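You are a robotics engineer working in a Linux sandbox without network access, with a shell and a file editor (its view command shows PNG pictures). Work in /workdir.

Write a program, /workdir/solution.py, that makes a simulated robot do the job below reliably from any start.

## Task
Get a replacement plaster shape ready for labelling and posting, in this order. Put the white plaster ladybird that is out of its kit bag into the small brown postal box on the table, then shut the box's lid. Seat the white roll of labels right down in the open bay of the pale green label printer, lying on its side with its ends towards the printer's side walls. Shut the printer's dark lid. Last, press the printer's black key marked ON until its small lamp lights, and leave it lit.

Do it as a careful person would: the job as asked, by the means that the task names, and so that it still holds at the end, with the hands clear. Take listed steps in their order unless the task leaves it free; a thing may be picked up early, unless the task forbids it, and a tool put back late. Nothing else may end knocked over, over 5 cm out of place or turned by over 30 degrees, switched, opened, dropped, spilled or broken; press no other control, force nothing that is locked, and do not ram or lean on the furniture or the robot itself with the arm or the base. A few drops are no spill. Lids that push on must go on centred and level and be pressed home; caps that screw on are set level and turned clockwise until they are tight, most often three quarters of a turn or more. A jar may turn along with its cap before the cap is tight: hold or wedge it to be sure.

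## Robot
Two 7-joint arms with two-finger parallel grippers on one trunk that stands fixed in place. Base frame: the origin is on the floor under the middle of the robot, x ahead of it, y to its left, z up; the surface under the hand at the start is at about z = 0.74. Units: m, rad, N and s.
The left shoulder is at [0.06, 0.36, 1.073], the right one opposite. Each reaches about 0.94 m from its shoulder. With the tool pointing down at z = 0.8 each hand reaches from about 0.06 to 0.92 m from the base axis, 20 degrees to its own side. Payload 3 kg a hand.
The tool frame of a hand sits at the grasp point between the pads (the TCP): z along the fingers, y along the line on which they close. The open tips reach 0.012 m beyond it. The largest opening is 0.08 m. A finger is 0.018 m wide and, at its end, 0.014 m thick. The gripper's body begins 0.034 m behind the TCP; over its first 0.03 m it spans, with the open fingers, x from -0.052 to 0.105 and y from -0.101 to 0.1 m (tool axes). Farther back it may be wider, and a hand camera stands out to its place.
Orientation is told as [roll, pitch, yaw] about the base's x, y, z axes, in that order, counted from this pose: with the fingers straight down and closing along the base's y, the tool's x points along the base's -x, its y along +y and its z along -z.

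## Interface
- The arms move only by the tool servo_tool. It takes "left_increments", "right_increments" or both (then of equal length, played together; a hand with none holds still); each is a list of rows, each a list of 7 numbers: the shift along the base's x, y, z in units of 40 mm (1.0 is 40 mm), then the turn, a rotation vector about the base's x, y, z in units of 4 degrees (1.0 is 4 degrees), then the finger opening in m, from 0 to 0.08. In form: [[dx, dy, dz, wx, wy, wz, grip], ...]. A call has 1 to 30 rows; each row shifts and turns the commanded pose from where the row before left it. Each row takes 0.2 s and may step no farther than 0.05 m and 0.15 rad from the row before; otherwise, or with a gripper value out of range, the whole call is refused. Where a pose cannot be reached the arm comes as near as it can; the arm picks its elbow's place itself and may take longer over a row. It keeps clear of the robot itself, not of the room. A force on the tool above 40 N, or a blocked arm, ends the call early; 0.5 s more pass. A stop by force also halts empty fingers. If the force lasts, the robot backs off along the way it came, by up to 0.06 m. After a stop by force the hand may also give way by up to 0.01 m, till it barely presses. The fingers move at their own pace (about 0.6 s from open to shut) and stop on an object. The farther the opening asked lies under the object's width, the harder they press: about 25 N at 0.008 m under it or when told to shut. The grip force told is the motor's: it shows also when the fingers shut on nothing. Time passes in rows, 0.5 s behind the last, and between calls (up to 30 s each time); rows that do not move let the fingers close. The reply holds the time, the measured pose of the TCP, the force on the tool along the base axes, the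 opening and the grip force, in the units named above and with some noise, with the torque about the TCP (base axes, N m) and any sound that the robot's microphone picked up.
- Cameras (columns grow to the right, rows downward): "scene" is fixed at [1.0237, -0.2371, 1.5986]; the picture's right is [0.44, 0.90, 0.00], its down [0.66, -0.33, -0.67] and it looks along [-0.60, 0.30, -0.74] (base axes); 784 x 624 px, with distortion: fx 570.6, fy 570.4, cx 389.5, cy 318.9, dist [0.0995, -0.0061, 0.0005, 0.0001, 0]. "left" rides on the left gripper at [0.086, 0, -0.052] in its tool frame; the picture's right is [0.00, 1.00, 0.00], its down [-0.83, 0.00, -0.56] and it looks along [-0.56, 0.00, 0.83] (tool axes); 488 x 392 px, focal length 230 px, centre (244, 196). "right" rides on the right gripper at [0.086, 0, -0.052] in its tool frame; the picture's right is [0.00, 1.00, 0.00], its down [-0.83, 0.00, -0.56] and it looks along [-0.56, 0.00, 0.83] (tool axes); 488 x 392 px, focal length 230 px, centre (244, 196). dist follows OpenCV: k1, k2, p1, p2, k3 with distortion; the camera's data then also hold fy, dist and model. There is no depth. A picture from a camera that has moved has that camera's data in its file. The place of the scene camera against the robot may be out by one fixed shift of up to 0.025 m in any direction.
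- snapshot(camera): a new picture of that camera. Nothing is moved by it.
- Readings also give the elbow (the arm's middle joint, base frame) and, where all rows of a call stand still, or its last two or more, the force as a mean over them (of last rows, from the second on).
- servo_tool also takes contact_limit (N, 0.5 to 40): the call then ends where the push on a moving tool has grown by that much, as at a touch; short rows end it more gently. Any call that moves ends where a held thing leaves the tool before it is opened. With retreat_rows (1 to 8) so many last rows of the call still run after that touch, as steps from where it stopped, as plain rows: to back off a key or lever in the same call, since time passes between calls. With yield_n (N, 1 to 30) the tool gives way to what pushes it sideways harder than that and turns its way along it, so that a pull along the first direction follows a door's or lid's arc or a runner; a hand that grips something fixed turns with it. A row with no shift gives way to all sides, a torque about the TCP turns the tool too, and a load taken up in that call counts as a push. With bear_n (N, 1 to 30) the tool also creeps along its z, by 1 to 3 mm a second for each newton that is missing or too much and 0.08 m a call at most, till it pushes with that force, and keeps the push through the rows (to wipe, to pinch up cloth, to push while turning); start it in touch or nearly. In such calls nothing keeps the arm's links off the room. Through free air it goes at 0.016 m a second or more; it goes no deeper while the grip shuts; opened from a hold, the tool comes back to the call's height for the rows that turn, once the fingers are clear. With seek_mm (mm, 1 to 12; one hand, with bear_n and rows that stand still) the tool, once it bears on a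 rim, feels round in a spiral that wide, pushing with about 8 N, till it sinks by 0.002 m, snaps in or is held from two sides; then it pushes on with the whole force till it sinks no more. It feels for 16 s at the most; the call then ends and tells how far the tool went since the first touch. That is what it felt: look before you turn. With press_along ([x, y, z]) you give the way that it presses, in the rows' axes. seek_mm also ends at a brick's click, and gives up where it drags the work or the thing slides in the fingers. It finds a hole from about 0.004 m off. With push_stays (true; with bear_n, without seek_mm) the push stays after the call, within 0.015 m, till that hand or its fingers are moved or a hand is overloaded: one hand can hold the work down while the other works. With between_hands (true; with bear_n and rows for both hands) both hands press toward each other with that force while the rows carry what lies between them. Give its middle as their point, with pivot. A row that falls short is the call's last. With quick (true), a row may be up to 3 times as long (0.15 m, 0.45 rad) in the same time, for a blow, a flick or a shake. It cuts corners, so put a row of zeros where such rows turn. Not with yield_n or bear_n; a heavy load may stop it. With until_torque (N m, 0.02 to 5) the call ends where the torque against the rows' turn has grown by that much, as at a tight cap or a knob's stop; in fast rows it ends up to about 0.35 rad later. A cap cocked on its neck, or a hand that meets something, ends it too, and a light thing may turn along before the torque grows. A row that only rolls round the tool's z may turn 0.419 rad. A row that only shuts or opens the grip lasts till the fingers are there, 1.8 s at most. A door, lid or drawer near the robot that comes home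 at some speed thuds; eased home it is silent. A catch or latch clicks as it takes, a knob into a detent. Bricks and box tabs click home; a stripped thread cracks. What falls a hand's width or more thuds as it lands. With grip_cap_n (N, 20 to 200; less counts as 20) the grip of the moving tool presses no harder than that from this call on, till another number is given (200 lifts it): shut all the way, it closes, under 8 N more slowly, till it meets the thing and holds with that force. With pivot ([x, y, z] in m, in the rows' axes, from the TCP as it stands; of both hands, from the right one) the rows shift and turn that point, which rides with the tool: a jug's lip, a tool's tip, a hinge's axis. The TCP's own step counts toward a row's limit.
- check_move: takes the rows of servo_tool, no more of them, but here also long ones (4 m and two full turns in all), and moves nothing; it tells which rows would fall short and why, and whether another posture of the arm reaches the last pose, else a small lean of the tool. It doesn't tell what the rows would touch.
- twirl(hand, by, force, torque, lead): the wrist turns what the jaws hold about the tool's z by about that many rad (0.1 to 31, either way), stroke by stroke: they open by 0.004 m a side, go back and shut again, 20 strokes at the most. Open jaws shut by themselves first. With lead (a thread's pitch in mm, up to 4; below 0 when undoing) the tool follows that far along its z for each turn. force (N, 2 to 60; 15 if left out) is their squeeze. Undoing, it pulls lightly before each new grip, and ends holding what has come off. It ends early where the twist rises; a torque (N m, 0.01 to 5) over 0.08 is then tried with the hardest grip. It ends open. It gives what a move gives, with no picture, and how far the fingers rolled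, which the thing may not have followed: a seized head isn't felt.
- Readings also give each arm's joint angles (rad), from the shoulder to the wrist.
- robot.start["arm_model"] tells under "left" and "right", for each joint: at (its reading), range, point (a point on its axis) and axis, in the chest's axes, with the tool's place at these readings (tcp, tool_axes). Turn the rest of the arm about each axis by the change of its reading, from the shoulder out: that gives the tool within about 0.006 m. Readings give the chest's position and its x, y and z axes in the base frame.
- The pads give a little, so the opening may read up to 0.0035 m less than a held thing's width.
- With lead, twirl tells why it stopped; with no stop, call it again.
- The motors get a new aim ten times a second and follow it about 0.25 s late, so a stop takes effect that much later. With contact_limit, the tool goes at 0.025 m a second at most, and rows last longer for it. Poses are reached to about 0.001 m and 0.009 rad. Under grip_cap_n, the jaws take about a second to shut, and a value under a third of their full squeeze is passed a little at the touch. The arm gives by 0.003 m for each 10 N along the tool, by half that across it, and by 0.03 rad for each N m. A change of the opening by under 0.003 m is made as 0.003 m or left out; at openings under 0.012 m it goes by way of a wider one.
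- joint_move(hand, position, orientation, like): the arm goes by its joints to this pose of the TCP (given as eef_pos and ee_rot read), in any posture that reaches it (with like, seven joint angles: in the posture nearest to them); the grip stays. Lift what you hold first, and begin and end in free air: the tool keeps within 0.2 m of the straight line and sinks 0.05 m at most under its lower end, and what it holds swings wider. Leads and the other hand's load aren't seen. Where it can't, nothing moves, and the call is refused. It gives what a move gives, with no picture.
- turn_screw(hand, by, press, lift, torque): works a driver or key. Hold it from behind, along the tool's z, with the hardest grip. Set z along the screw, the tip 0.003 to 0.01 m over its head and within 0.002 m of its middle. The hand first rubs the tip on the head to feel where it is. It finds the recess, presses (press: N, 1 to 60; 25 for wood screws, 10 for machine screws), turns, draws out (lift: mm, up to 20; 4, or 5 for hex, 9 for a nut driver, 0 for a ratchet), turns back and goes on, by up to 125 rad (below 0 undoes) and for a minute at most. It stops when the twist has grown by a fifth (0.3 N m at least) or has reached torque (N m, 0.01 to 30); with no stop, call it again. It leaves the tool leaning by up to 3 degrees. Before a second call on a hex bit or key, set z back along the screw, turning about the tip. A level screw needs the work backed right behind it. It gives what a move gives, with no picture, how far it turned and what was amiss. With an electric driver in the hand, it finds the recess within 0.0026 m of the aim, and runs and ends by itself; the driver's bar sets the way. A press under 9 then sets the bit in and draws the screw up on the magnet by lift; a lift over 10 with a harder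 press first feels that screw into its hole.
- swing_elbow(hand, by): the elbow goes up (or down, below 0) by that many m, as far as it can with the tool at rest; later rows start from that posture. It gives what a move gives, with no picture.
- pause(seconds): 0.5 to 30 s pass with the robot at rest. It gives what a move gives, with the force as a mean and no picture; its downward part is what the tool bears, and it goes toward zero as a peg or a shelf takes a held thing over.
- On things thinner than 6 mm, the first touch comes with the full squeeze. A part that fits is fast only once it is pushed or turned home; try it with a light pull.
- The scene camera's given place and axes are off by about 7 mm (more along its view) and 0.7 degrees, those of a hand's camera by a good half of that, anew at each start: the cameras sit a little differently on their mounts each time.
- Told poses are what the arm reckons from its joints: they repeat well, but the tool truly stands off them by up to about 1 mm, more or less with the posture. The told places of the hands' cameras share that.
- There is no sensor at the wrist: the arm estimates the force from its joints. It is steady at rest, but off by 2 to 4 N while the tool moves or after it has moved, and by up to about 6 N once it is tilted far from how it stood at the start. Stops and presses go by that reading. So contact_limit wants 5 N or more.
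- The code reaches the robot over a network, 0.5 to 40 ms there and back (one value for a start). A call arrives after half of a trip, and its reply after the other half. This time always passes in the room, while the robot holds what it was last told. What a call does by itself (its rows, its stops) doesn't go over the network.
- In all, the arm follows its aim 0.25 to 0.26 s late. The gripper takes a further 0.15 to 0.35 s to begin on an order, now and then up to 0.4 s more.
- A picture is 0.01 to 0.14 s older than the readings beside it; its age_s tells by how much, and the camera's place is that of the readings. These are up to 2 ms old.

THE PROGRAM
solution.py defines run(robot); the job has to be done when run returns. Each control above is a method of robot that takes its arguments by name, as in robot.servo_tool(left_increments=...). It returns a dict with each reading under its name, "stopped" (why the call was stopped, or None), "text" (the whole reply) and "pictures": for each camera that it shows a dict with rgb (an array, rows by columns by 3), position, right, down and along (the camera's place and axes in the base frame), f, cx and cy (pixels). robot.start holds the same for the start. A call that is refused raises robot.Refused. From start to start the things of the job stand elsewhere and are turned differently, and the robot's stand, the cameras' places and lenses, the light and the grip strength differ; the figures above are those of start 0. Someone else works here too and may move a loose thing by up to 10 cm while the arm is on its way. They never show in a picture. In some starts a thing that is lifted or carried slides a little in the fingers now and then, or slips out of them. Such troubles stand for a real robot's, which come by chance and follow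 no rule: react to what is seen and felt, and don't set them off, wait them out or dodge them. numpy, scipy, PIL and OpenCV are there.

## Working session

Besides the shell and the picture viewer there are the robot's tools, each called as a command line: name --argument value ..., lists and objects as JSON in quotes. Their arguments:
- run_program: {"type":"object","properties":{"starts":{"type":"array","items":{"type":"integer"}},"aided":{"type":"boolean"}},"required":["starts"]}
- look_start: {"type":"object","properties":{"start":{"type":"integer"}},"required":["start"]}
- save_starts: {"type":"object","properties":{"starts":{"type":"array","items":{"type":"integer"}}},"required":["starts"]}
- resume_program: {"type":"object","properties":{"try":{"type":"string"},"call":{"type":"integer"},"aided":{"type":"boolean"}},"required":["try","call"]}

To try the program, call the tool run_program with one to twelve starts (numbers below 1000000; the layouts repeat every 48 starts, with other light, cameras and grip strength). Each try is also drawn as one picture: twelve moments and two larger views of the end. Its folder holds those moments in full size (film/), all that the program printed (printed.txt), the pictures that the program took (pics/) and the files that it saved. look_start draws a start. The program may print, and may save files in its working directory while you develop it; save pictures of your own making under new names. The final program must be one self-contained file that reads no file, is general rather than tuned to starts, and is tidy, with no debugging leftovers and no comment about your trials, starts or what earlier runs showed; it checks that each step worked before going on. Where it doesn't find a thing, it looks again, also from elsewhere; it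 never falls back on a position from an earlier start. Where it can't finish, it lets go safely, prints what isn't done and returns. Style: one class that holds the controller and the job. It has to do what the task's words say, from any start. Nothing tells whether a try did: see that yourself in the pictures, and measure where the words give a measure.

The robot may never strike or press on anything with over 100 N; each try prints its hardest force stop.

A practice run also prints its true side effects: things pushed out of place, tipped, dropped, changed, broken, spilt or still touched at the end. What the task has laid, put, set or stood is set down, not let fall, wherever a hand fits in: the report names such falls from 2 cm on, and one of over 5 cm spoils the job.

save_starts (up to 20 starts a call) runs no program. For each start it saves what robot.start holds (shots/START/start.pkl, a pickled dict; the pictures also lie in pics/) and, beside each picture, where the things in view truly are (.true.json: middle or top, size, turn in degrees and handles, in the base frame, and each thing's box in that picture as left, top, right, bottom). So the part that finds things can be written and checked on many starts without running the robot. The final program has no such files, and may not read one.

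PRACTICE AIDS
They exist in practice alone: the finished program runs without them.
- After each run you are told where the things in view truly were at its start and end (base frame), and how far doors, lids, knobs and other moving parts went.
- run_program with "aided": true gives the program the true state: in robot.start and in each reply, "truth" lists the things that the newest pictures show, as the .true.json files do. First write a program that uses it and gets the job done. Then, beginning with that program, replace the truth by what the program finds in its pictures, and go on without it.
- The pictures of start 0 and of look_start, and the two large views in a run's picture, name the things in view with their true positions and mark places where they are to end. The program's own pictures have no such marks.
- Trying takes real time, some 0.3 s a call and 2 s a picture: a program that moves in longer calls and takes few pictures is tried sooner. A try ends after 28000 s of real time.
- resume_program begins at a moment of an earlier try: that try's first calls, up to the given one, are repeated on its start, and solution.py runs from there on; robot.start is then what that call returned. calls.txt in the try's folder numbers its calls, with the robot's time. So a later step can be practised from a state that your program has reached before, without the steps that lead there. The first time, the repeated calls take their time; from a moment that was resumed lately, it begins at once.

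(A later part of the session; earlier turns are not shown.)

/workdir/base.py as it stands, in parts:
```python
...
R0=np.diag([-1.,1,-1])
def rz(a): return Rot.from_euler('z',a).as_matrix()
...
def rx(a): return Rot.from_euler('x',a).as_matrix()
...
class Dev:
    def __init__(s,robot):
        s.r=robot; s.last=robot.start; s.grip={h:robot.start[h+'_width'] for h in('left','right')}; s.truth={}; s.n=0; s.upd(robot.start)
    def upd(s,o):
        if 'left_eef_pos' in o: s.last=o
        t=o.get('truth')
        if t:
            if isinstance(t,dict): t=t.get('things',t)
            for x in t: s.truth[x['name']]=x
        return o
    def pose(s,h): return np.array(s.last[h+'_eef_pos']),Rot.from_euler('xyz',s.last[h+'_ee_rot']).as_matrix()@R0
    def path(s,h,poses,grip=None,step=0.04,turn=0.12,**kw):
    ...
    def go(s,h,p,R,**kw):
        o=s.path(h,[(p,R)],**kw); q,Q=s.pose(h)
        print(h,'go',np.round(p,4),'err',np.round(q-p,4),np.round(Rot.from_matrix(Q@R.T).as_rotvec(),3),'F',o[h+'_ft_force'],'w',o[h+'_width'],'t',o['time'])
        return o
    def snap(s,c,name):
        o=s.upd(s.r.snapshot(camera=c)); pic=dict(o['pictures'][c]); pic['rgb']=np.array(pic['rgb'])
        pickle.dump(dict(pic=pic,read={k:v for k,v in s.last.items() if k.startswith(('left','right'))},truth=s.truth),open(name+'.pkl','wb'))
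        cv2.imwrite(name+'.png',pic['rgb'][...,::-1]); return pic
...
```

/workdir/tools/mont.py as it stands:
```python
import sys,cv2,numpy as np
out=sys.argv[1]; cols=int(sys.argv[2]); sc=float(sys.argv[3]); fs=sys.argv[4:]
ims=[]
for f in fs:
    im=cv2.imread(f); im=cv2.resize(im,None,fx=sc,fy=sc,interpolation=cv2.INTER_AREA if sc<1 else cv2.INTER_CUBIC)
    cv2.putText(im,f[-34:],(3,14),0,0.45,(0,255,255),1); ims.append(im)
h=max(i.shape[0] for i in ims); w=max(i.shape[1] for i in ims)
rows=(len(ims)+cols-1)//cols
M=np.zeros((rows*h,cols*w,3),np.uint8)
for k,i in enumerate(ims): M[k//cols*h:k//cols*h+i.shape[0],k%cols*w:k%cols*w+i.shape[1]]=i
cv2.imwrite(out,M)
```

View /workdir/v/m.png

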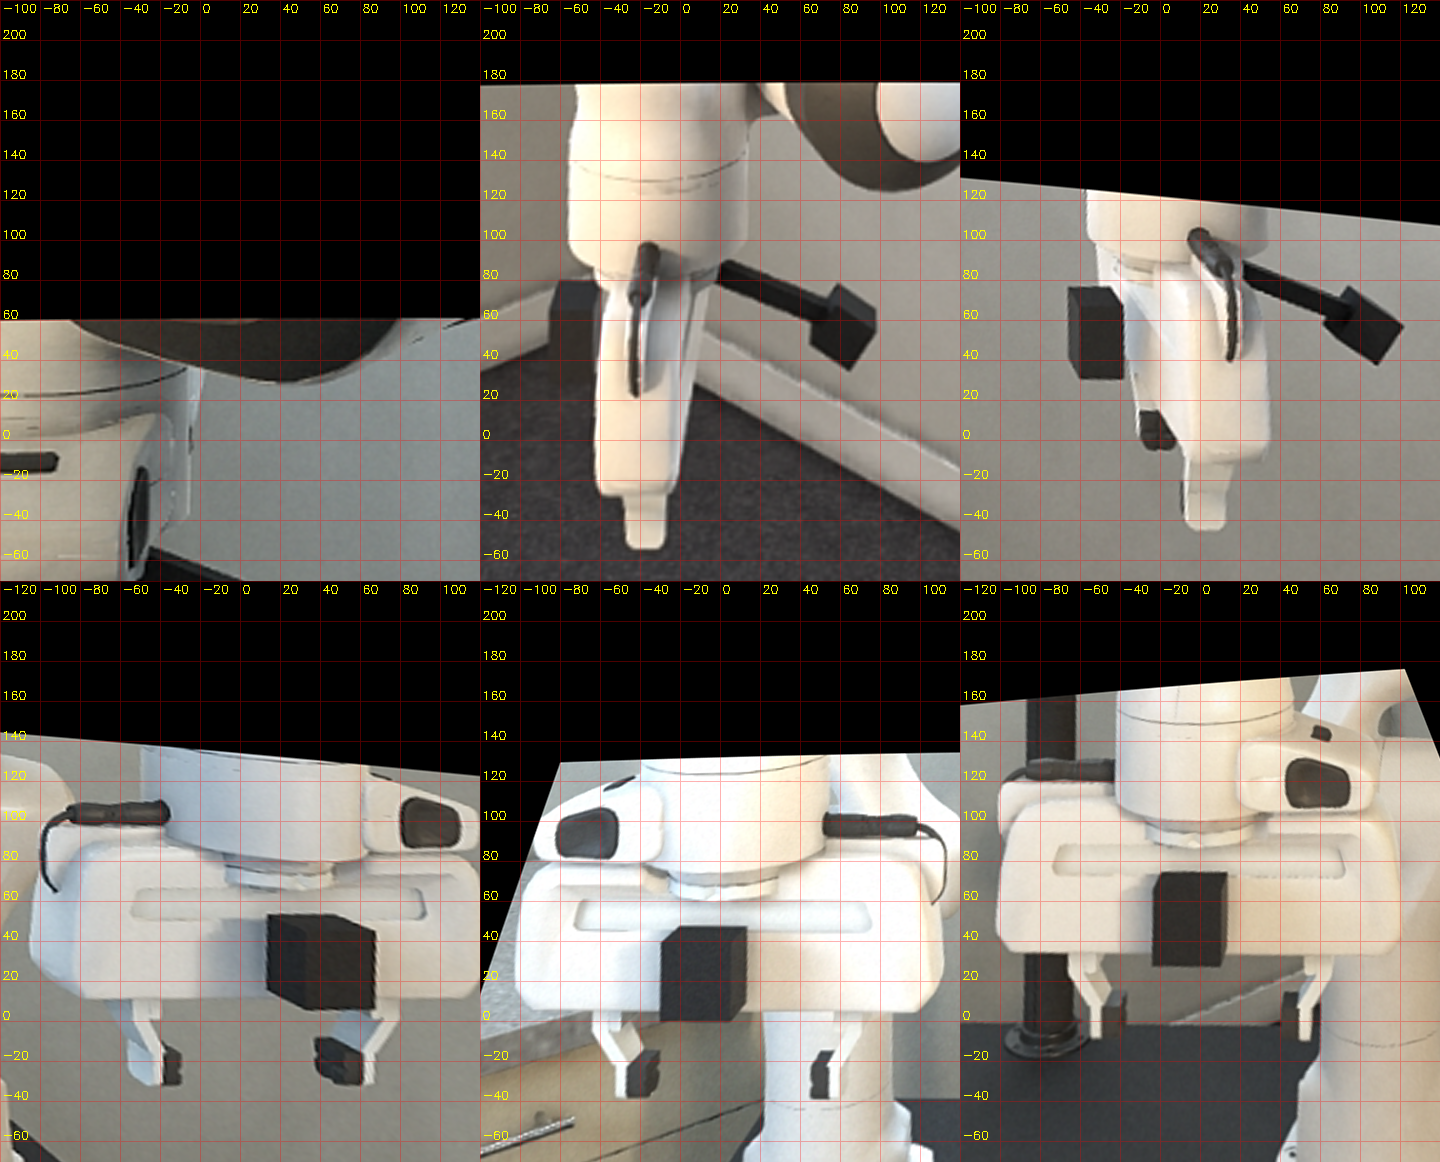

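```bash
cd /workdir; sed -i "s/for x in t: s.truth\[x\['name'\]\]=x/for x in t: s.truth[x['name']+('_site' if 'top' in x and x['name']=='postal box' else '')]=x/" base.py
cat > solution.py <<'E'
import sys,os,time
sys.path.insert(0,'/workdir')
from base import *
def frame(t):
    return np.array([*t['top'][:2],0.74]),rz(np.radians(t['yaw']))
def extra(o): return {k:v for k,v in o.items() if not k.startswith(('left_','right_','chest','truth','pictures','text','left j','right j'))}
def run(robot):
    d=Dev(robot); T=d.truth
    d.go('right',[0.45,-0.4,1.1],R0)
    bug=np.array(T['plaster ladybird']['centre']); h='left'
    d.go(h,[*bug[:2],0.95],R0); d.snap(h,'bug0')
    d.go(h,[*bug[:2],0.80],R0); d.snap(h,'bug1')
    d.go(h,[*bug[:2],0.7535],R0,contact_limit=8)
    o=d.go(h,[*bug[:2],0.7535],R0,grip=0.02); print(o['text'])
    d.go(h,[*bug[:2],0.85],R0); d.snap(h,'bug2'); print(T['plaster ladybird'])
    o,B=frame(T['postal box_site'])
    R=rz(np.radians(T['postal box_site']['yaw']+90))@R0
    R=rz(np.radians(T['postal box_site']['yaw']+180))@R0
    R=rz(np.radians(T['postal box_site']['yaw']+90))@R0
    d.go(h,[*bug[:2],0.95],R)
    d.go(h,o+B@[0,-0.01,0.2],R); d.snap(h,'box0')
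    R=rz(np.radians(T['postal box_site']['yaw']+90))@R0
    print(R[:,0],B[:,1])
    d.go(h,o+B@[0,-0.01,0.03],R); print(extra(d.go(h,o+B@[0,-0.01,0.010],R,contact_limit=6)))
    d.go(h,*d.pose(h),grip=0.055); d.go(h,o+B@[0,-0.01,0.25],R); d.snap(h,'box1'); print(T['plaster ladybird'])
    # lid
    def at(th,rho,n):
        th=np.radians(th); return o+B@(np.array([0,0.0675,0.047])+rho*np.array([0,-np.cos(th),np.sin(th)])+n*np.array([0,np.sin(th),np.cos(th)]))+[0,0,0.012]
    def tip(th):
        s=np.sin(np.radians(th)); c=np.cos(np.radians(th))
        return at(th,0.115,0.002+0.009*s+(0.022*-c/s if th>90 else 0))
    d.go(h,tip(138)+[0,0,0.1],R,grip=0.0); d.go(h,tip(138),R)
    for th in [125,110,95,80,60,40,25,15,8,3]:
        r=d.go(h,tip(th),R); d.snap(h,f'lid{th}'); print(th,T['postal box lid']['now'],T.get('postal box'),extra(r))
    r=d.go(h,tip(0)-[0,0,0.004],R,contact_limit=10);d.snap(h,f'lid0'); print(T['postal box lid']['now'],extra(r))
    d.go(h,tip(0)+[0,0,0.15],R); d.snap(h,'lidend'); print(T['postal box lid']['now'])
    # roll
    ro=np.array(T['label roll']['centre']); ro[2]=0.7635; R=rz(np.radians(T['label roll']['yaw']-90))@R0
    d.go(h,[*ro[:2],0.98],R,grip=0.08); d.snap(h,'roll0')
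    p=ro+[0,0,0.0235-0.007+0.012]
    d.go(h,p+[0,0,0.04],R); d.snap(h,'roll1'); d.go(h,p,R); r=d.go(h,p,R,grip=0.0); print(r['text'])
    d.go(h,p+[0,0,0.09],R); d.snap(h,'roll2'); print(T['label roll'])
    o,B=frame(T['label roll bay']); R=B@rx(np.radians(8))@rz(np.pi/2)@R0
    print(R[:,0],B[:,1],R[:,2])
    d.go(h,p+[0,0,0.15],R); d.go(h,o+B@[0,-0.004,0.19],R); d.snap(h,'roll3'); print(T['label roll'])
    d.go(h,o+B@[0,-0.004,0.095],R); print(extra(d.go(h,o+B@[0,-0.004,0.075],R,contact_limit=6))); d.snap(h,'roll4'); print(T['label roll'])
    print(extra(d.go(h,d.pose(h)[0]+[0,0,0.001],R,grip=0.075))); d.go(h,o+B@[0,-0.02,0.2],R); d.snap(h,'roll5'); print(T['label roll'])
    R=B@rz(np.pi/2)@R0
    def at(th,rho,n):
        th=np.radians(th); return o+B@(np.array([0,0.039,0.072])+rho*np.array([0,-np.cos(th),np.sin(th)])+n*np.array([0,np.sin(th),np.cos(th)]))+[0,0,0.012]
    def tip(th):
        s=np.sin(np.radians(th)); c=np.cos(np.radians(th))
        return at(th,0.055,0.002+0.009*s+(0.018*-c/s if th>90 else 0))
    d.go(h,tip(130)+[0,0,0.1],R,grip=0.0); d.go(h,tip(130),R)
    for th in [110,95,80,60,40,20,8]:
        r=d.go(h,tip(th),R); d.snap(h,f'plid{th}'); print(th,T['printer lid']['now'],extra(r))
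    r=d.go(h,tip(0)-[0,0,0.004],R,contact_limit=10);d.snap(h,f'plid0'); print(T['printer lid']['now'],extra(r))
    d.go(h,tip(0)+[0,0,0.1],R); d.snap(h,'plidend'); print(T['printer lid']['now'])
    k=o+B@[-0.03,-0.055,0.072+0.012]
    d.go(h,k+[0,0,0.06],R); d.snap(h,'key0'); d.go(h,k+[0,0,0.008],R)
    r=d.go(h,k-[0,0,0.006],R,contact_limit=8); print(extra(r)); d.snap(h,'key1'); print(T['printer power key'])
    r=d.upd(robot.pause(seconds=2)); print(extra(r)); d.snap(h,'key2')
    d.go(h,k+[0,0,0.06],R); d.snap(h,'key3'); d.go(h,k+[0,0,0.2],R); d.snap('scene','end')
E
```

```text
(no output)
```

run_program --starts '[0]' --aided true

```text
start 0: the program ran to its end; ended at 76 s after 91 calls; force stops 8, the hardest at 59 N; side effects: printer was pushed out of place; picture: runs/006_start0/film.png
truly, at the start (base frame, m): plaster ladybird middle [0.482, 0.02, 0.746], turned -158.0 degrees; postal box top [0.516, -0.162, 0.743], turned -174.0 degrees; postal box lid middle [0.527, -0.277, 0.845], turned to 130.0 degrees (shut 0.0, open 130.0); label roll middle [0.745, 0.343, 0.764], turned 60.0 degrees; label roll bay top [0.557, 0.231, 0.752], turned 76.0 degrees; printer lid middle [0.506, 0.244, 0.848], turned to 110.0 degrees (shut 0.0, open 110.0); printer power key middle [0.603, 0.188, 0.81], slid to -0.0 (shut 0.0, open 0.002); printer print key middle [0.618, 0.247, 0.81], slid to -0.0 (shut 0.0, open 0.002); label printer middle [0.597, 0.221, 0.775], turned 76.0 degrees; crimson and blue paint strip middle [0.631, 0.464, 0.766], turned -93.0 degrees; large dotted plaster heart middle [0.663, 0.459, 0.765], turned -89.0 degrees; lips painting kit middle [0.664, 0.472, 0.767], turned -87.0 degrees; plaster sweetheart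 plaque middle [0.615, 0.457, 0.747], turned -89.0 degrees; sweetheart painting kit middle [0.615, 0.469, 0.749], turned -93.0 degrees; self-seal flap middle [0.563, 0.467, 0.749], turned to 0.0 degrees (shut 0.0, open 165.0); red and peach paint strip middle [0.585, 0.468, 0.748], turned -97.0 degrees
truly, at the end (base frame, m): plaster ladybird middle [0.511, -0.123, 0.75], turned 119.0 degrees; postal box top [0.513, -0.134, 0.743], turned -174.0 degrees; postal box lid middle [0.526, -0.247, 0.846], turned to 129.5 degrees (shut 0.0, open 130.0); label roll middle [0.81, 0.4, 0.764], turned 33.0 degrees; label roll bay top [0.617, 0.193, 0.752], turned 88.0 degrees; printer lid middle [0.564, 0.194, 0.848], turned to 110.0 degrees (shut 0.0, open 110.0); printer power key middle [0.671, 0.161, 0.81], slid to -0.0 (shut 0.0, open 0.002); printer print key middle [0.673, 0.221, 0.81], slid to -0.0 (shut 0.0, open 0.002); label printer middle [0.658, 0.191, 0.775], turned 88.0 degrees; mini paint brush middle [0.835, 0.25, 0.742], turned -87.0 degrees; peach paint lid middle [0.583, 0.45, 0.756], turned to -0.0 degrees (shut 0.0, open 150.0); crimson and blue paint strip middle [0.631, 0.464, 0.766], turned -93.0 degrees; large dotted plaster heart middle [0.663, 0.459, 0.765], turned -89.0 degrees; plaster sweetheart plaque middle [0.615, 0.457, 0.747], turned -89.0 degrees; lips painting kit middle [0.664, 0.472, 0.767], turned -87.0 degrees; mini paint brush middle [0.865, 0.246, 0.742], turned -95.0 degrees
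truly, parts that move: postal box lid turns from 0 (shut) to 130 (open) degrees: 130 at the start, 129.5 to 130 on the way, 129.5 at the end; printer lid turns from 0 (shut) to 110 (open) degrees: 110 at the start, 109.5 to 110 on the way, 110 at the end; printer power key slides from 0 (shut) to 2 (open) mm: -0 at the start, -0 to -0 on the way, -0 at the end; printer print key slides from 0 (shut) to 2 (open) mm: -0 at the start, -0 to -0 on the way, -0 at the end; self-seal flap turns from 0 (shut) to 165 (open) degrees: 0 at the start, 0 to 0 on the way, 0 at the end; card carton right flap turns from 0 (shut) to -90 (open) degrees: -90 at the start, -90 to -90 on the way, -90 at the end; card carton front flap turns from 0 (shut) to 180 (open) degrees: 180.3 at the start, 180.3 to 180.3 on the way, 180.3 at the end; self-seal flap turns from 0 (shut) to 165 (open) degrees: 0 at the start, 0 to 0 on the way, 0 at the end
from after the stop); the commanded pose is now the measured one', 'time': 66.3, 'stops so far': '8, the hardest at 59 N', 'stopped in row 2 (left hand)': 'the force on the tool passed its limit at 43 N (the readings are from after the stop); the commanded pose is now the measured one'}
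STOP stopped in row 1 (left hand): the force on the tool changed by as much as was asked; the commanded pose now lies on the row's line, as far along as the tool got
left go [0.5725 0.2271 0.822 ] err [-0.019   0.0012  0.0727] [-0.01  -0.019 -0.005] F [-0.7, -1.2, 8.4] w 0.0 t 67.4
110.0 {'stopped': "stopped in row 1 (left hand): the force on the tool changed by as much as was asked; the commanded pose now lies on the row's line, as far along as the tool got", 'time': 67.4, 'stops so far': '8, the hardest at 59 N', 'stopped in row 1 (left hand)': "the force on the tool changed by as much as was asked; the commanded pose now lies on the row's line, as far along as the tool got"}
left go [0.5725 0.2271 0.926 ] err [-0.0005 -0.     -0.0005] [-0.002 -0.001  0.006] F [-0.3, 0.2, 2.7] w 0.0 t 68.2
110.0
left go [0.6031 0.1886 0.884 ] err [ 0.0006 -0.0002 -0.0001] [ 0.002  0.007 -0.005] F [-1.9, 0.2, 2.3] w 0.0 t 69.2
left go [0.6031 0.1886 0.832 ] err [-0.0005  0.      0.0037] [-0.002  0.004  0.004] F [-2.2, 1.2, 11.8] w 0.0 t 70.1
STOP stopped in row 1 (left hand): the force on the tool changed by as much as was asked; the commanded pose now lies on the row's line, as far along as the tool got
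left go [0.6031 0.1886 0.818 ] err [ 0.0001 -0.0001  0.0182] [-0.005  0.008  0.002] F [0.4, 0.3, 6.0] w 0.0 t 71.1
{'stopped': "stopped in row 1 (left hand): the force on the tool changed by as much as was asked; the commanded pose now lies on the row's line, as far along as the tool got", 'time': 71.1, 'stops so far': '8, the hardest at 59 N', 'stopped in row 1 (left hand)': "the force on the tool changed by as much as was asked; the commanded pose now lies on the row's line, as far along as the tool got"}
{'name': 'printer power key', 'centre': [0.671, 0.161, 0.81], 'handles': [[0.671, 0.161, 0.812]], 'moves': 'slides', 'axis': [0.0, 0.0, -1.0], 'now': -0.0, 'shut_open': [0.0, 0.002]}
{'stopped': None, 'time': 73.7, 'stops so far': '8, the hardest at 59 N'}
left go [0.6031 0.1886 0.884 ] err [-0.     -0.0001 -0.0015] [-0.001 -0.005  0.002] F [-0.5, -1.7, 0.5] w 0.0 t 74.7
left go [0.6031 0.1886 1.024 ] err [-0.0005  0.0006  0.0003] [-0.002 -0.005  0.002] F [-0.8, -1.0, 1.3] w 0.0 t 76.0
```

```bash
cd /workdir; grep -v -E "^(left_|right_|chest|time|left j|right j)" runs/006_start0/printed.txt | cut -c1-170 | head -90
```

```text
right go [ 0.45 -0.4   1.1 ] err [-0.0003  0.0003 -0.0004] [ 0.004 -0.002  0.   ] F [0.8, 1.7, 0.0] w 0.08 t 2.0
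left go [0.482 0.02  0.95 ] err [-0.0001 -0.0002  0.0002] [0.003 0.    0.   ] F [-1.3, 0.9, 1.8] w 0.08 t 4.3
left go [0.482 0.02  0.8  ] err [-0.0005  0.      0.0013] [0. 0. 0.] F [-1.7, -0.6, 1.1] w 0.08 t 5.7
left go [0.482  0.02   0.7535] err [ 0.0001 -0.0004 -0.0008] [0. 0. 0.] F [-0.8, -0.3, 0.4] w 0.08 t 8.2
left go [0.482  0.02   0.7535] err [ 0.0001 -0.0007  0.0004] [ 0.    -0.002  0.   ] F [-0.4, -0.1, 0.3] w 0.0354 t 9.7
left go [0.482 0.02  0.85 ] err [-0.0002  0.001  -0.0006] [0. 0. 0.] F [0.3, 0.6, -0.7] w 0.0354 t 10.8
{'name': 'plaster ladybird', 'centre': [0.482, 0.022, 0.842], 'size': [0.033, 0.037, 0.013], 'yaw': -157.0, 'tilt': 0, 'foot_top_z': [0.835, 0.848]}
left go [0.482 0.02  0.95 ] err [ 0.0002 -0.0005 -0.0008] [0.002 0.005 0.005] F [-1.6, 0.4, -0.2] w 0.0354 t 14.0
left go [ 0.515  -0.1521  0.94  ] err [ 0.0007 -0.0003  0.0007] [ 0.004  0.    -0.002] F [-1.9, 0.3, 1.2] w 0.0354 t 15.5
[-0.10452846  0.9945219   0.        ] [ 0.10452846 -0.9945219   0.        ]
left go [ 0.515  -0.1521  0.77  ] err [-0.0001  0.0005 -0.0002] [-0.009 -0.003 -0.002] F [-0.5, 0.4, 2.1] w 0.0354 t 17.1
STOP stopped in row 1 (left hand): the force on the tool changed by as much as was asked; the commanded pose now lies on the row's line, as far along as the tool got
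left go [ 0.515  -0.1521  0.75  ] err [-0.0007 -0.0004  0.0079] [ 0.002 -0.003 -0.004] F [-0.4, -1.8, 2.6] w 0.0354 t 18.5
{'stopped': "stopped in row 1 (left hand): the force on the tool changed by as much as was asked; the commanded pose now lies on the row's line, as far along as the tool 
left go [ 0.5143 -0.1525  0.7579] err [ 0.0002  0.0008 -0.0001] [ 0.    -0.001  0.002] F [0.0, -1.8, 2.3] w 0.0554 t 19.6
left go [ 0.515  -0.1521  0.99  ] err [ 0.0001 -0.0001 -0.0001] [ 0.002  0.002 -0.002] F [-1.2, 0.4, 0.2] w 0.0554 t 21.4
{'name': 'plaster ladybird', 'centre': [0.515, -0.152, 0.75], 'size': [0.033, 0.037, 0.013], 'yaw': 118.0, 'tilt': 0, 'foot_top_z': [0.744, 0.757]}
left go [ 0.5343 -0.3357  0.9518] err [-0.0055  0.0523  0.0111] [-0.002 -0.002  0.   ] F [-1.0, -0.9, 0.0] w 0.0 t 23.0
left go [ 0.5343 -0.3357  0.8518] err [-0.0054  0.0524  0.1111] [-0.002 -0.002  0.002] F [-1.1, -0.9, 0.0] w 0.0 t 23.7
left go [ 0.5321 -0.3149  0.879 ] err [-0.0031  0.0233  0.0558] [-0.004  0.002  0.   ] F [-0.3, 0.9, 2.1] w 0.0 t 26.5
125 130.0 {'name': 'postal box', 'centre': [0.516, -0.162, 0.762], 'size': [0.16, 0.135, 0.045], 'yaw': -174.0, 'tilt': 0, 'foot_top_z': [0.74, 0.785]} {'stopped': None, 
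left go [ 0.529  -0.2855  0.9007] err [-0.0006 -0.0002  0.0006] [-0.002  0.002  0.   ] F [-1.4, -0.3, 2.2] w 0.0 t 27.3
110 130.0 {'name': 'postal box', 'centre': [0.514, -0.143, 0.772], 'size': [0.16, 0.135, 0.045], 'yaw': -175.0, 'tilt': 8, 'foot_top_z': [0.74, 0.804]} {'stopped': None, 
left go [ 0.5254 -0.2519  0.9124] err [ 0.0003 -0.0005 -0.0002] [ 0.    -0.003  0.   ] F [-0.6, -1.7, 1.6] w 0.0 t 28.1
95 129.5 {'name': 'postal box', 'centre': [0.513, -0.134, 0.762], 'size': [0.16, 0.135, 0.045], 'yaw': -174.0, 'tilt': 0, 'foot_top_z': [0.74, 0.785]} {'stopped': None, '
left go [ 0.5221 -0.2199  0.9141] err [-0.0014 -0.0007 -0.0002] [-0.001 -0.002 -0.002] F [-0.5, 1.7, 1.8] w 0.0 t 28.9
80 129.5 {'name': 'postal box', 'centre': [0.513, -0.134, 0.762], 'size': [0.16, 0.135, 0.045], 'yaw': -174.0, 'tilt': 0, 'foot_top_z': [0.74, 0.785]} {'stopped': None, '
left go [ 0.5179 -0.1804  0.9035] err [0.0013 0.0013 0.0001] [0.    0.    0.002] F [0.0, 0.2, 0.8] w 0.0 t 29.9
60 129.5 {'name': 'postal box', 'centre': [0.513, -0.134, 0.762], 'size': [0.16, 0.135, 0.045], 'yaw': -174.0, 'tilt': 0, 'foot_top_z': [0.74, 0.785]} {'stopped': None, '
left go [ 0.5144 -0.1465  0.8789] err [0.0005 0.0003 0.    ] [0.002 0.002 0.   ] F [0.1, -0.3, 3.2] w 0.0 t 30.9
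40 129.5 {'name': 'postal box', 'centre': [0.513, -0.134, 0.762], 'size': [0.16, 0.135, 0.045], 'yaw': -174.0, 'tilt': 0, 'foot_top_z': [0.74, 0.785]} {'stopped': None, '
left go [ 0.5124 -0.1279  0.8529] err [-0.0001 -0.0001  0.    ] [0.003 0.002 0.001] F [-0.5, 1.4, 1.1] w 0.0 t 31.8
25 129.5 {'name': 'postal box', 'centre': [0.513, -0.134, 0.762], 'size': [0.16, 0.135, 0.045], 'yaw': -174.0, 'tilt': 0, 'foot_top_z': [0.74, 0.785]} {'stopped': None, '
left go [ 0.5116 -0.1198  0.8329] err [-0.0003 -0.0004  0.0002] [ 0.    -0.003  0.002] F [-0.6, 1.2, 2.9] w 0.0 t 32.7
15 129.5 {'name': 'postal box', 'centre': [0.513, -0.134, 0.762], 'size': [0.16, 0.135, 0.045], 'yaw': -174.0, 'tilt': 0, 'foot_top_z': [0.74, 0.785]} {'stopped': None, '
left go [ 0.5112 -0.1163  0.8182] err [-0.0004 -0.0002 -0.0003] [ 0.    -0.003  0.   ] F [-0.8, 1.1, 1.6] w 0.0 t 33.5
8 129.5 {'name': 'postal box', 'centre': [0.513, -0.134, 0.762], 'size': [0.16, 0.135, 0.045], 'yaw': -174.0, 'tilt': 0, 'foot_top_z': [0.74, 0.785]} {'stopped': None, 't
left go [ 0.5111 -0.115   0.8075] err [ 0.0009  0.0003 -0.0004] [-0.003  0.009  0.   ] F [-1.1, 1.0, 0.6] w 0.0 t 34.2
3 129.5 {'name': 'postal box', 'centre': [0.513, -0.134, 0.762], 'size': [0.16, 0.135, 0.045], 'yaw': -174.0, 'tilt': 0, 'foot_top_z': [0.74, 0.785]} {'stopped': None, 't
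left go [ 0.511  -0.1148  0.797 ] err [-0.0003 -0.      0.0005] [ 0.    -0.003  0.002] F [-2.1, -0.3, 0.0] w 0.0 t 35.2
129.5 {'stopped': None, 'time': 35.2}
left go [ 0.511  -0.1148  0.951 ] err [0.0006 0.0003 0.0001] [-0.     0.002 -0.007] F [-0.2, 0.6, -1.0] w 0.0 t 36.6
129.5
left go [0.745 0.343 0.98 ] err [ 0.0005  0.0005 -0.0005] [0.002 0.001 0.002] F [-1.2, 0.1, 2.5] w 0.0796 t 39.8
left go [0.745 0.343 0.832] err [-0.0002 -0.0013  0.0005] [ 0.003 -0.004  0.001] F [-0.2, -2.1, 2.9] w 0.0796 t 41.2
left go [0.745 0.343 0.792] err [-0.0008  0.0005 -0.0007] [-0.006 -0.     0.001] F [-1.0, 0.9, 2.9] w 0.0796 t 42.1
left go [0.745 0.343 0.792] err [0.0006 0.0002 0.    ] [0.002 0.003 0.001] F [-1.5, 0.5, 2.2] w 0.0 t 43.4
left go [0.745 0.343 0.882] err [ 0.0004 -0.0004  0.    ] [ 0.002 -0.001  0.001] F [-1.7, 0.5, 1.7] w 0.0 t 44.5
{'name': 'label roll', 'centre': [0.81, 0.4, 0.764], 'size': [0.064, 0.047, 0.047], 'yaw': 33.0, 'tilt': 112, 'foot_top_z': [0.733, 0.794]}
[ 0.96085287 -0.23956753 -0.1391731 ] [-0.97029573  0.2419219   0.        ] [-0.13503907  0.03366902 -0.99026807]
left go [0.745 0.343 0.942] err [0.0001 0.0004 0.0004] [ 0.003 -0.004 -0.004] F [-0.8, -0.6, 1.1] w 0.0 t 49.9
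left go [0.5609 0.23   0.93  ] err [-0.0007 -0.0004 -0.001 ] [0.    0.    0.002] F [-1.3, 1.3, 2.0] w 0.0 t 51.6
{'name': 'label roll', 'centre': [0.81, 0.4, 0.764], 'size': [0.064, 0.047, 0.047], 'yaw': 33.0, 'tilt': 112, 'foot_top_z': [0.733, 0.794]}
left go [0.5609 0.23   0.835 ] err [ 0.0006 -0.0001  0.0001] [-0.001  0.006  0.002] F [-0.4, 1.0, 1.0] w 0.0 t 52.8
left go [0.5609 0.23   0.815 ] err [-0.0001 -0.0003  0.0005] [-0.002  0.004  0.002] F [-1.4, -1.0, 1.8] w 0.0 t 54.1
{'stopped': None, 'time': 54.1}
{'name': 'label roll', 'centre': [0.81, 0.4, 0.764], 'size': [0.064, 0.047, 0.047], 'yaw': 33.0, 'tilt': 112, 'foot_top_z': [0.733, 0.794]}
left go [0.5608 0.2297 0.8165] err [-0.0003  0.0002  0.    ] [ 0.002 -0.005 -0.008] F [-1.4, -0.1, 3.1] w 0.062 t 55.4
{'stopped': None, 'time': 55.4}
left go [0.5764 0.2262 0.94  ] err [-0.0001  0.0002 -0.0017] [0.002 0.001 0.001] F [0.1, 1.5, -4.6] w 0.062 t 56.7
{'name': 'label roll', 'centre': [0.81, 0.4, 0.764], 'size': [0.064, 0.047, 0.047], 'yaw': 33.0, 'tilt': 112, 'foot_top_z': [0.733, 0.794]}
left go [0.467  0.2534 0.9507] err [ 0.0005 -0.0006  0.0011] [-0.002  0.001  0.004] F [0.1, -0.2, 1.8] w 0.0 t 58.4
STOP stopped in row 3 (left hand): the force on the tool passed its limit at 40 N (the readings are from after the stop); the commanded pose is now the measured one
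left go [0.467  0.2534 0.8507] err [0.0012 0.0009 0.0442] [-0.001  0.005  0.002] F [-0.7, 1.8, 3.8] w 0.0 t 59.5
STOP stopped in row 1 (left hand): the force on the tool passed its limit at 59 N (the readings are from after the stop); the commanded pose is now the measured one
left go [0.4854 0.2489 0.8699] err [-0.0075  0.0016  0.0249] [-0.003  0.003  0.003] F [-0.8, -0.4, 6.5] w 0.0 t 60.5
110 110.0 {'stopped': 'stopped in row 1 (left hand): the force on the tool passed its limit at 59 N (the readings are from after the stop); the commanded pose is now the 
STOP stopped in row 1 (left hand): the force on the tool passed its limit at 48 N (the readings are from after the stop); the commanded pose is now the measured one
left go [0.5024 0.2446 0.8777] err [-0.0058 -0.0014  0.0172] [-0.007 -0.     0.002] F [-2.0, -0.8, 7.7] w 0.0 t 61.5
95 109.6 {'stopped': 'stopped in row 1 (left hand): the force on the tool passed its limit at 48 N (the readings are from after the stop); the commanded pose is now the m
STOP stopped in row 1 (left hand): the force on the tool passed its limit at 45 N (the readings are from after the stop); the commanded pose is now the measured one
left go [0.518  0.2407 0.8801] err [-0.0007 -0.0002  0.0148] [-0.011 -0.     0.001] F [-0.5, 2.4, 9.3] w 0.0 t 62.5
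80 110.0 {'stopped': 'stopped in row 1 (left hand): the force on the tool passed its limit at 45 N (the readings are from after the stop); the commanded pose is now the m
STOP stopped in row 1 (left hand): the force on the tool passed its limit at 45 N (the readings are from after the stop); the commanded pose is now the measured one
left go [0.5376 0.2358 0.8765] err [-0.0099  0.0002  0.0182] [-0.007 -0.011 -0.   ] F [-1.2, 1.5, 6.8] w 0.0 t 63.5
60 110.0 {'stopped': 'stopped in row 1 (left hand): the force on the tool passed its limit at 45 N (the readings are from after the stop); the commanded pose is now the m
STOP stopped in row 2 (left hand): the force on the tool passed its limit at 59 N (the readings are from after the stop); the commanded pose is now the measured one
left go [0.5552 0.2315 0.8653] err [-0.0132 -0.0001  0.0295] [-0.007 -0.013 -0.002] F [-0.7, 0.4, 9.4] w 0.0 t 64.5
40 110.0 {'stopped': 'stopped in row 2 (left hand): the force on the tool passed its limit at 59 N (the readings are from after the stop); the commanded pose is now the m
STOP stopped in row 2 (left hand): the force on the tool passed its limit at 54 N (the readings are from after the stop); the commanded pose is now the measured one
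left go [0.5676 0.2284 0.8476] err [-0.0188  0.0014  0.0472] [-0.009 -0.014 -0.003] F [-3.8, 1.2, 10.0] w 0.0 t 65.4
20 110.0 {'stopped': 'stopped in row 2 (left hand): the force on the tool passed its limit at 54 N (the readings are from after the stop); the commanded pose is now the m
STOP stopped in row 2 (left hand): the force on the tool passed its limit at 43 N (the readings are from after the stop); the commanded pose is now the measured one
left go [0.5716 0.2274 0.8349] err [-0.0184  0.0006  0.0598] [-0.009 -0.017 -0.005] F [-4.5, 2.4, 10.7] w 0.0 t 66.3
8 109.7 {'stopped': 'stopped in row 2 (left hand): the force on the tool passed its limit at 43 N (the readings are from after the stop); the commanded pose is now the me
STOP stopped in row 1 (left hand): the force on the tool changed by as much as was asked; the commanded pose now lies on the row's line, as far along as the tool got
left go [0.5725 0.2271 0.822 ] err [-0.019   0.0012  0.0727] [-0.01  -0.019 -0.005] F [-0.7, -1.2, 8.4] w 0.0 t 67.4
110.0 {'stopped': "stopped in row 1 (left hand): the force on the tool changed by as much as was asked; the commanded pose now lies on the row's line, as far along as the
left go [0.5725 0.2271 0.926 ] err [-0.0005 -0.     -0.0005] [-0.002 -0.001  0.006] F [-0.3, 0.2, 2.7] w 0.0 t 68.2
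110.0
```

View /workdir/runs/006_start0/film.png

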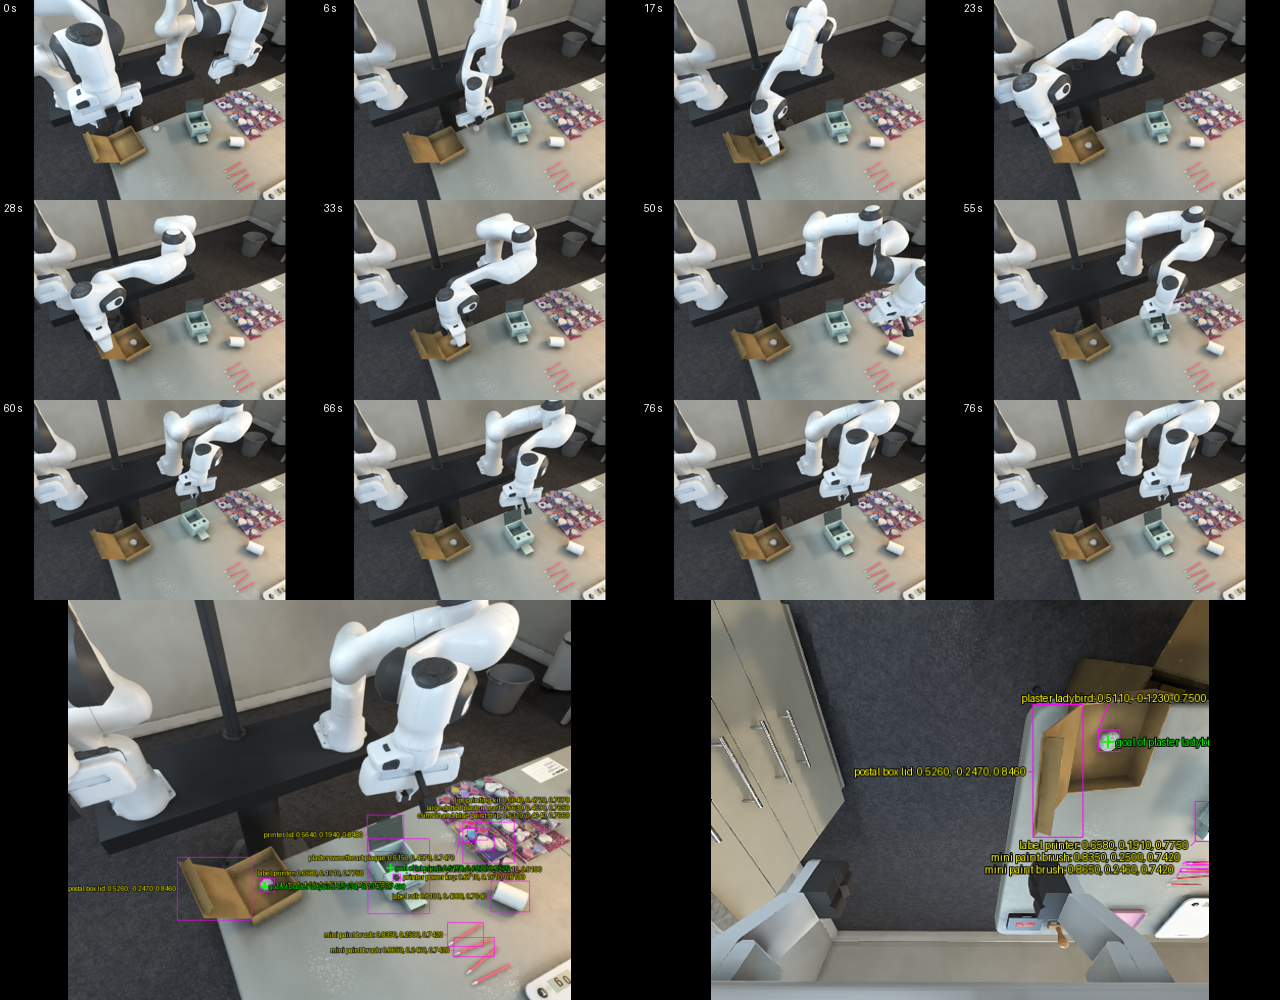

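```bash
cd /workdir; D=runs/006_start0; python3 tools/mont.py v/m.png 3 1 $D/{bug1,bug2,box0,roll0,roll1,roll2}.png; python3 -c "
import pickle
for n in ['lidend','roll0','roll1','roll2']: print(pickle.load(open('$D/'+n+'.pkl','rb'))['truth']['label roll'])"
```

```text
{'name': 'label roll', 'centre': [0.745, 0.343, 0.764], 'size': [0.064, 0.047, 0.047], 'yaw': 60.0, 'tilt': 0, 'foot_top_z': [0.74, 0.787]}
{'name': 'label roll', 'centre': [0.745, 0.343, 0.764], 'size': [0.064, 0.047, 0.047], 'yaw': 60.0, 'tilt': 0, 'foot_top_z': [0.74, 0.787]}
{'name': 'label roll', 'centre': [0.768, 0.358, 0.764], 'size': [0.064, 0.047, 0.047], 'yaw': 42.0, 'tilt': 39, 'foot_top_z': [0.731, 0.797]}
{'name': 'label roll', 'centre': [0.81, 0.4, 0.764], 'size': [0.064, 0.047, 0.047], 'yaw': 33.0, 'tilt': 112, 'foot_top_z': [0.733, 0.794]}
```

View /workdir/v/m.png

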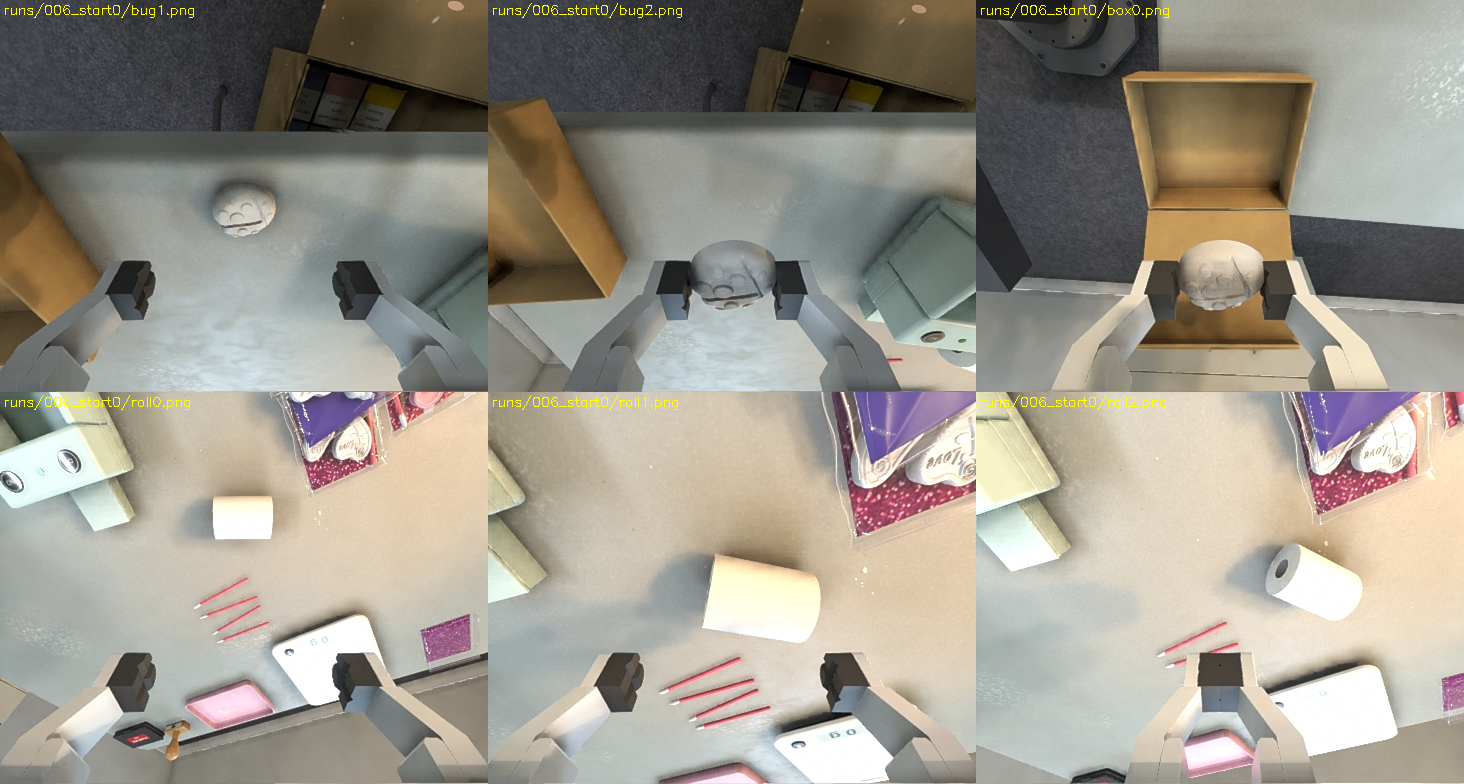

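```bash
cd /workdir
cat > solution.py <<'E'
import sys,os,time
sys.path.insert(0,'/workdir')
from base import *
def frame(t):
    return np.array([*t['top'][:2],0.74]),rz(np.radians(t['yaw']))
def extra(o): return {k:str(v)[:70] for k,v in o.items() if not k.startswith(('left_','right_','chest','truth','pictures','text','left j','right j','time','stopped')) }
def run(robot):
    d=Dev(robot); T=d.truth
    d.go('left',[0.45,0.42,1.1],R0); h='right'
    o,B=frame(T['postal box_site'])
    R=B@rz(np.pi/2)@R0
    def at(th,rho,n):
        th=np.radians(th); return o+B@(np.array([0,0.0675,0.047])+rho*np.array([0,-np.cos(th),np.sin(th)])+n*np.array([0,np.sin(th),np.cos(th)]))+[0,0,0.012]
    def tip(th):
        s=np.sin(np.radians(th)); c=np.cos(np.radians(th))
        return at(th,0.118,0.002+0.009*s+(0.019*-c/s if th>90 else 0))
    d.go(h,tip(136)+[0,0,0.1],R,grip=0.0); d.go(h,tip(136),R)
    for th in [125,110,95,80,60,40,25,15,8,3]:
        r=d.go(h,tip(th),R); d.snap('scene',f'lid{th}'); print(th,T['postal box lid']['now'],T.get('postal box',{}).get('centre'),T.get('postal box',{}).get('tilt'),extra(r))
    r=d.go(h,tip(0)-[0,0,0.006],R,contact_limit=10);d.snap('scene',f'lid0'); print(T['postal box lid']['now'],extra(r))
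    d.go(h,tip(0)+[0,0,0.15],R); d.snap(h,'lidend'); print(T['postal box lid']['now'])
    d.go('right',[0.45,-0.42,1.1],R0); h='left'
    ro=np.array(T['label roll']['centre']); ro[2]=0.7635; R=rz(np.radians(T['label roll']['yaw']-90))@R0
    d.go(h,[*ro[:2],0.98],R,grip=0.08); d.snap(h,'roll0')
    p=ro+[0,0,0.0235-0.007+0.012]
    d.go(h,p+[0,0,0.04],R); d.snap(h,'roll1'); print(T['label roll']); d.go(h,p,R); r=d.go(h,p,R,grip=0.0); print(r['left_finger_force'])
    if r['left_width']<0.05: return
    d.go(h,p+[0,0,0.09],R); d.snap(h,'roll2'); print(T['label roll'])
    o,B=frame(T['label roll bay']); R=B@rx(np.radians(8))@rz(np.pi/2)@R0
    Rm=rz(np.radians(-90))@R0
    R=B@rx(np.radians(8))@rz(np.pi/2)@R0
    d.path(h,[(p+[0,0,0.15],Rm),(p+[0,0,0.15],R)]); d.go(h,o+B@[0,-0.004,0.19],R); d.snap(h,'roll3'); print(T['label roll'])
    d.go(h,o+B@[0,-0.004,0.095],R); print(extra(d.go(h,o+B@[0,-0.004,0.075],R,contact_limit=6))); d.snap(h,'roll4'); print(T['label roll'])
    print(extra(d.go(h,d.pose(h)[0]+[0,0,0.001],R,grip=0.075))); d.go(h,o+B@[0,-0.02,0.2],R); d.snap(h,'roll5'); print(T['label roll'])
    R=B@rz(np.pi/2)@R0
    def at(th,rho,n):
        th=np.radians(th); return o+B@(np.array([0,0.039,0.072])+rho*np.array([0,-np.cos(th),np.sin(th)])+n*np.array([0,np.sin(th),np.cos(th)]))+[0,0,0.012]
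    def tip(th):
        s=np.sin(np.radians(th)); c=np.cos(np.radians(th))
        return at(th,0.058,0.008+0.009*s+(0.012*-c/s if th>90 else 0))
    d.go(h,tip(120)+[0,0,0.1],R,grip=0.0); d.go(h,tip(120),R,contact_limit=8)
    for th in [110,95,80,60,40,20,8]:
        r=d.go(h,tip(th),R); d.snap('scene',f'plid{th}'); print(th,T['printer lid']['now'],extra(r))
    r=d.go(h,tip(0)-[0,0,0.01],R,contact_limit=10);d.snap(h,f'plid0'); print(T['printer lid']['now'],extra(r))
    d.go(h,tip(0)+[0,0,0.1],R); d.snap(h,'plidend'); print(T['printer lid']['now'])
    k=o+B@[-0.03,-0.055,0.072+0.012]
    d.go(h,k+[0,0,0.06],R); d.snap(h,'key0'); d.go(h,k+[0,0,0.008],R)
    r=d.go(h,k-[0,0,0.006],R,contact_limit=8); print(extra(r)); d.snap(h,'key1'); print(T['printer power key'])
    r=d.upd(robot.pause(seconds=2)); print(extra(r)); d.snap(h,'key2')
    d.go(h,k+[0,0,0.06],R); d.snap(h,'key3'); d.go(h,k+[0,0,0.2],R); d.snap('scene','end')
E
```

```text
(no output)
```

run_program --starts '[15]' --aided true

```text
start 15: the program crashed; ended at 0 s after 1 calls; force stops 0; side effects: none; picture: runs/007_start15/film.png
truly, at the start (base frame, m): plaster ladybird middle [0.585, 0.241, 0.746], turned -141.0 degrees; postal box top [0.397, -0.1, 0.743], turned -129.0 degrees; postal box lid middle [0.486, -0.173, 0.845], turned to 130.0 degrees (shut 0.0, open 130.0); label roll middle [0.74, 0.086, 0.764], turned 83.0 degrees; label roll bay top [0.487, 0.073, 0.752], turned 97.0 degrees; printer lid middle [0.435, 0.067, 0.848], turned to 110.0 degrees (shut 0.0, open 110.0); printer power key middle [0.545, 0.05, 0.81], slid to -0.0 (shut 0.0, open 0.002); printer print key middle [0.538, 0.11, 0.81], slid to -0.0 (shut 0.0, open 0.002); postal box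 middle [0.397, -0.1, 0.762], turned -129.0 degrees; label printer middle [0.528, 0.078, 0.775], turned 97.0 degrees; ink pad lid middle [0.762, -0.45, 0.755], turned to -0.0 degrees (shut 0.0, open 165.0)
truly, at the end (base frame, m): plaster ladybird middle [0.585, 0.241, 0.746], turned -141.0 degrees; postal box top [0.397, -0.1, 0.743], turned -129.0 degrees; postal box lid middle [0.486, -0.173, 0.845], turned to 130.0 degrees (shut 0.0, open 130.0); label roll middle [0.74, 0.086, 0.764], turned 83.0 degrees; label roll bay top [0.487, 0.073, 0.752], turned 97.0 degrees; printer lid middle [0.435, 0.067, 0.848], turned to 110.0 degrees (shut 0.0, open 110.0); printer power key middle [0.545, 0.05, 0.81], slid to -0.0 (shut 0.0, open 0.002); printer print key middle [0.538, 0.11, 0.81], slid to -0.0 (shut 0.0, open 0.002); postal box middle [0.397, -0.1, 0.762], turned -129.0 degrees; label printer middle [0.528, 0.078, 0.775], turned 97.0 degrees; ink pad lid middle [0.762, -0.45, 0.755], turned to -0.0 degrees (shut 0.0, open 165.0)
truly, parts that move: postal box lid turns from 0 (shut) to 130 (open) degrees: 130 at the start, 130 to 130 on the way, 130 at the end; printer lid turns from 0 (shut) to 110 (open) degrees: 110 at the start, 110 to 110 on the way, 110 at the end; printer power key slides from 0 (shut) to 2 (open) mm: -0 at the start, -0 to -0 on the way, -0 at the end; printer print key slides from 0 (shut) to 2 (open) mm: -0 at the start, -0 to -0 on the way, -0 at the end; ink pad lid turns from 0 (shut) to 165 (open) degrees: -0 at the start, -0 to -0 on the way, -0 at the end
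Traceback (most recent call last):
  File "solution.py", line 9, in run
    d.go('left',[0.45,0.42,1.1],R0); h='right'
    ~~~~^^^^^^^^^^^^^^^^^^^^^^^^^^^
  File "/workdir/base.py", line 32, in go
    o=s.path(h,[(p,R)],**kw); q,Q=s.pose(h)
  File "/workdir/base.py", line 28, in path
    o=s.upd(s.r.servo_tool(**{h+'_increments':[[float(v) for v in r] for r in rows[i:i+30]]},**kw))
            ~~~~~~~~~~~~~~^^^^^^^^^^^^^^^^^^^^^^^^^^^^^^^^^^^^^^^^^^^^^^^^^^^^^^^^^^^^^^^^^^^^^^^^
Refused: 0.0801 is not a number from 0 to 0.08
```

```bash
cd /workdir; sed -i "s/s.grip={h:robot.start\[h+'_width'\] for/s.grip={h:min(0.08,max(0,robot.start[h+'_width'])) for/" base.py
```

```text
(no output)
```

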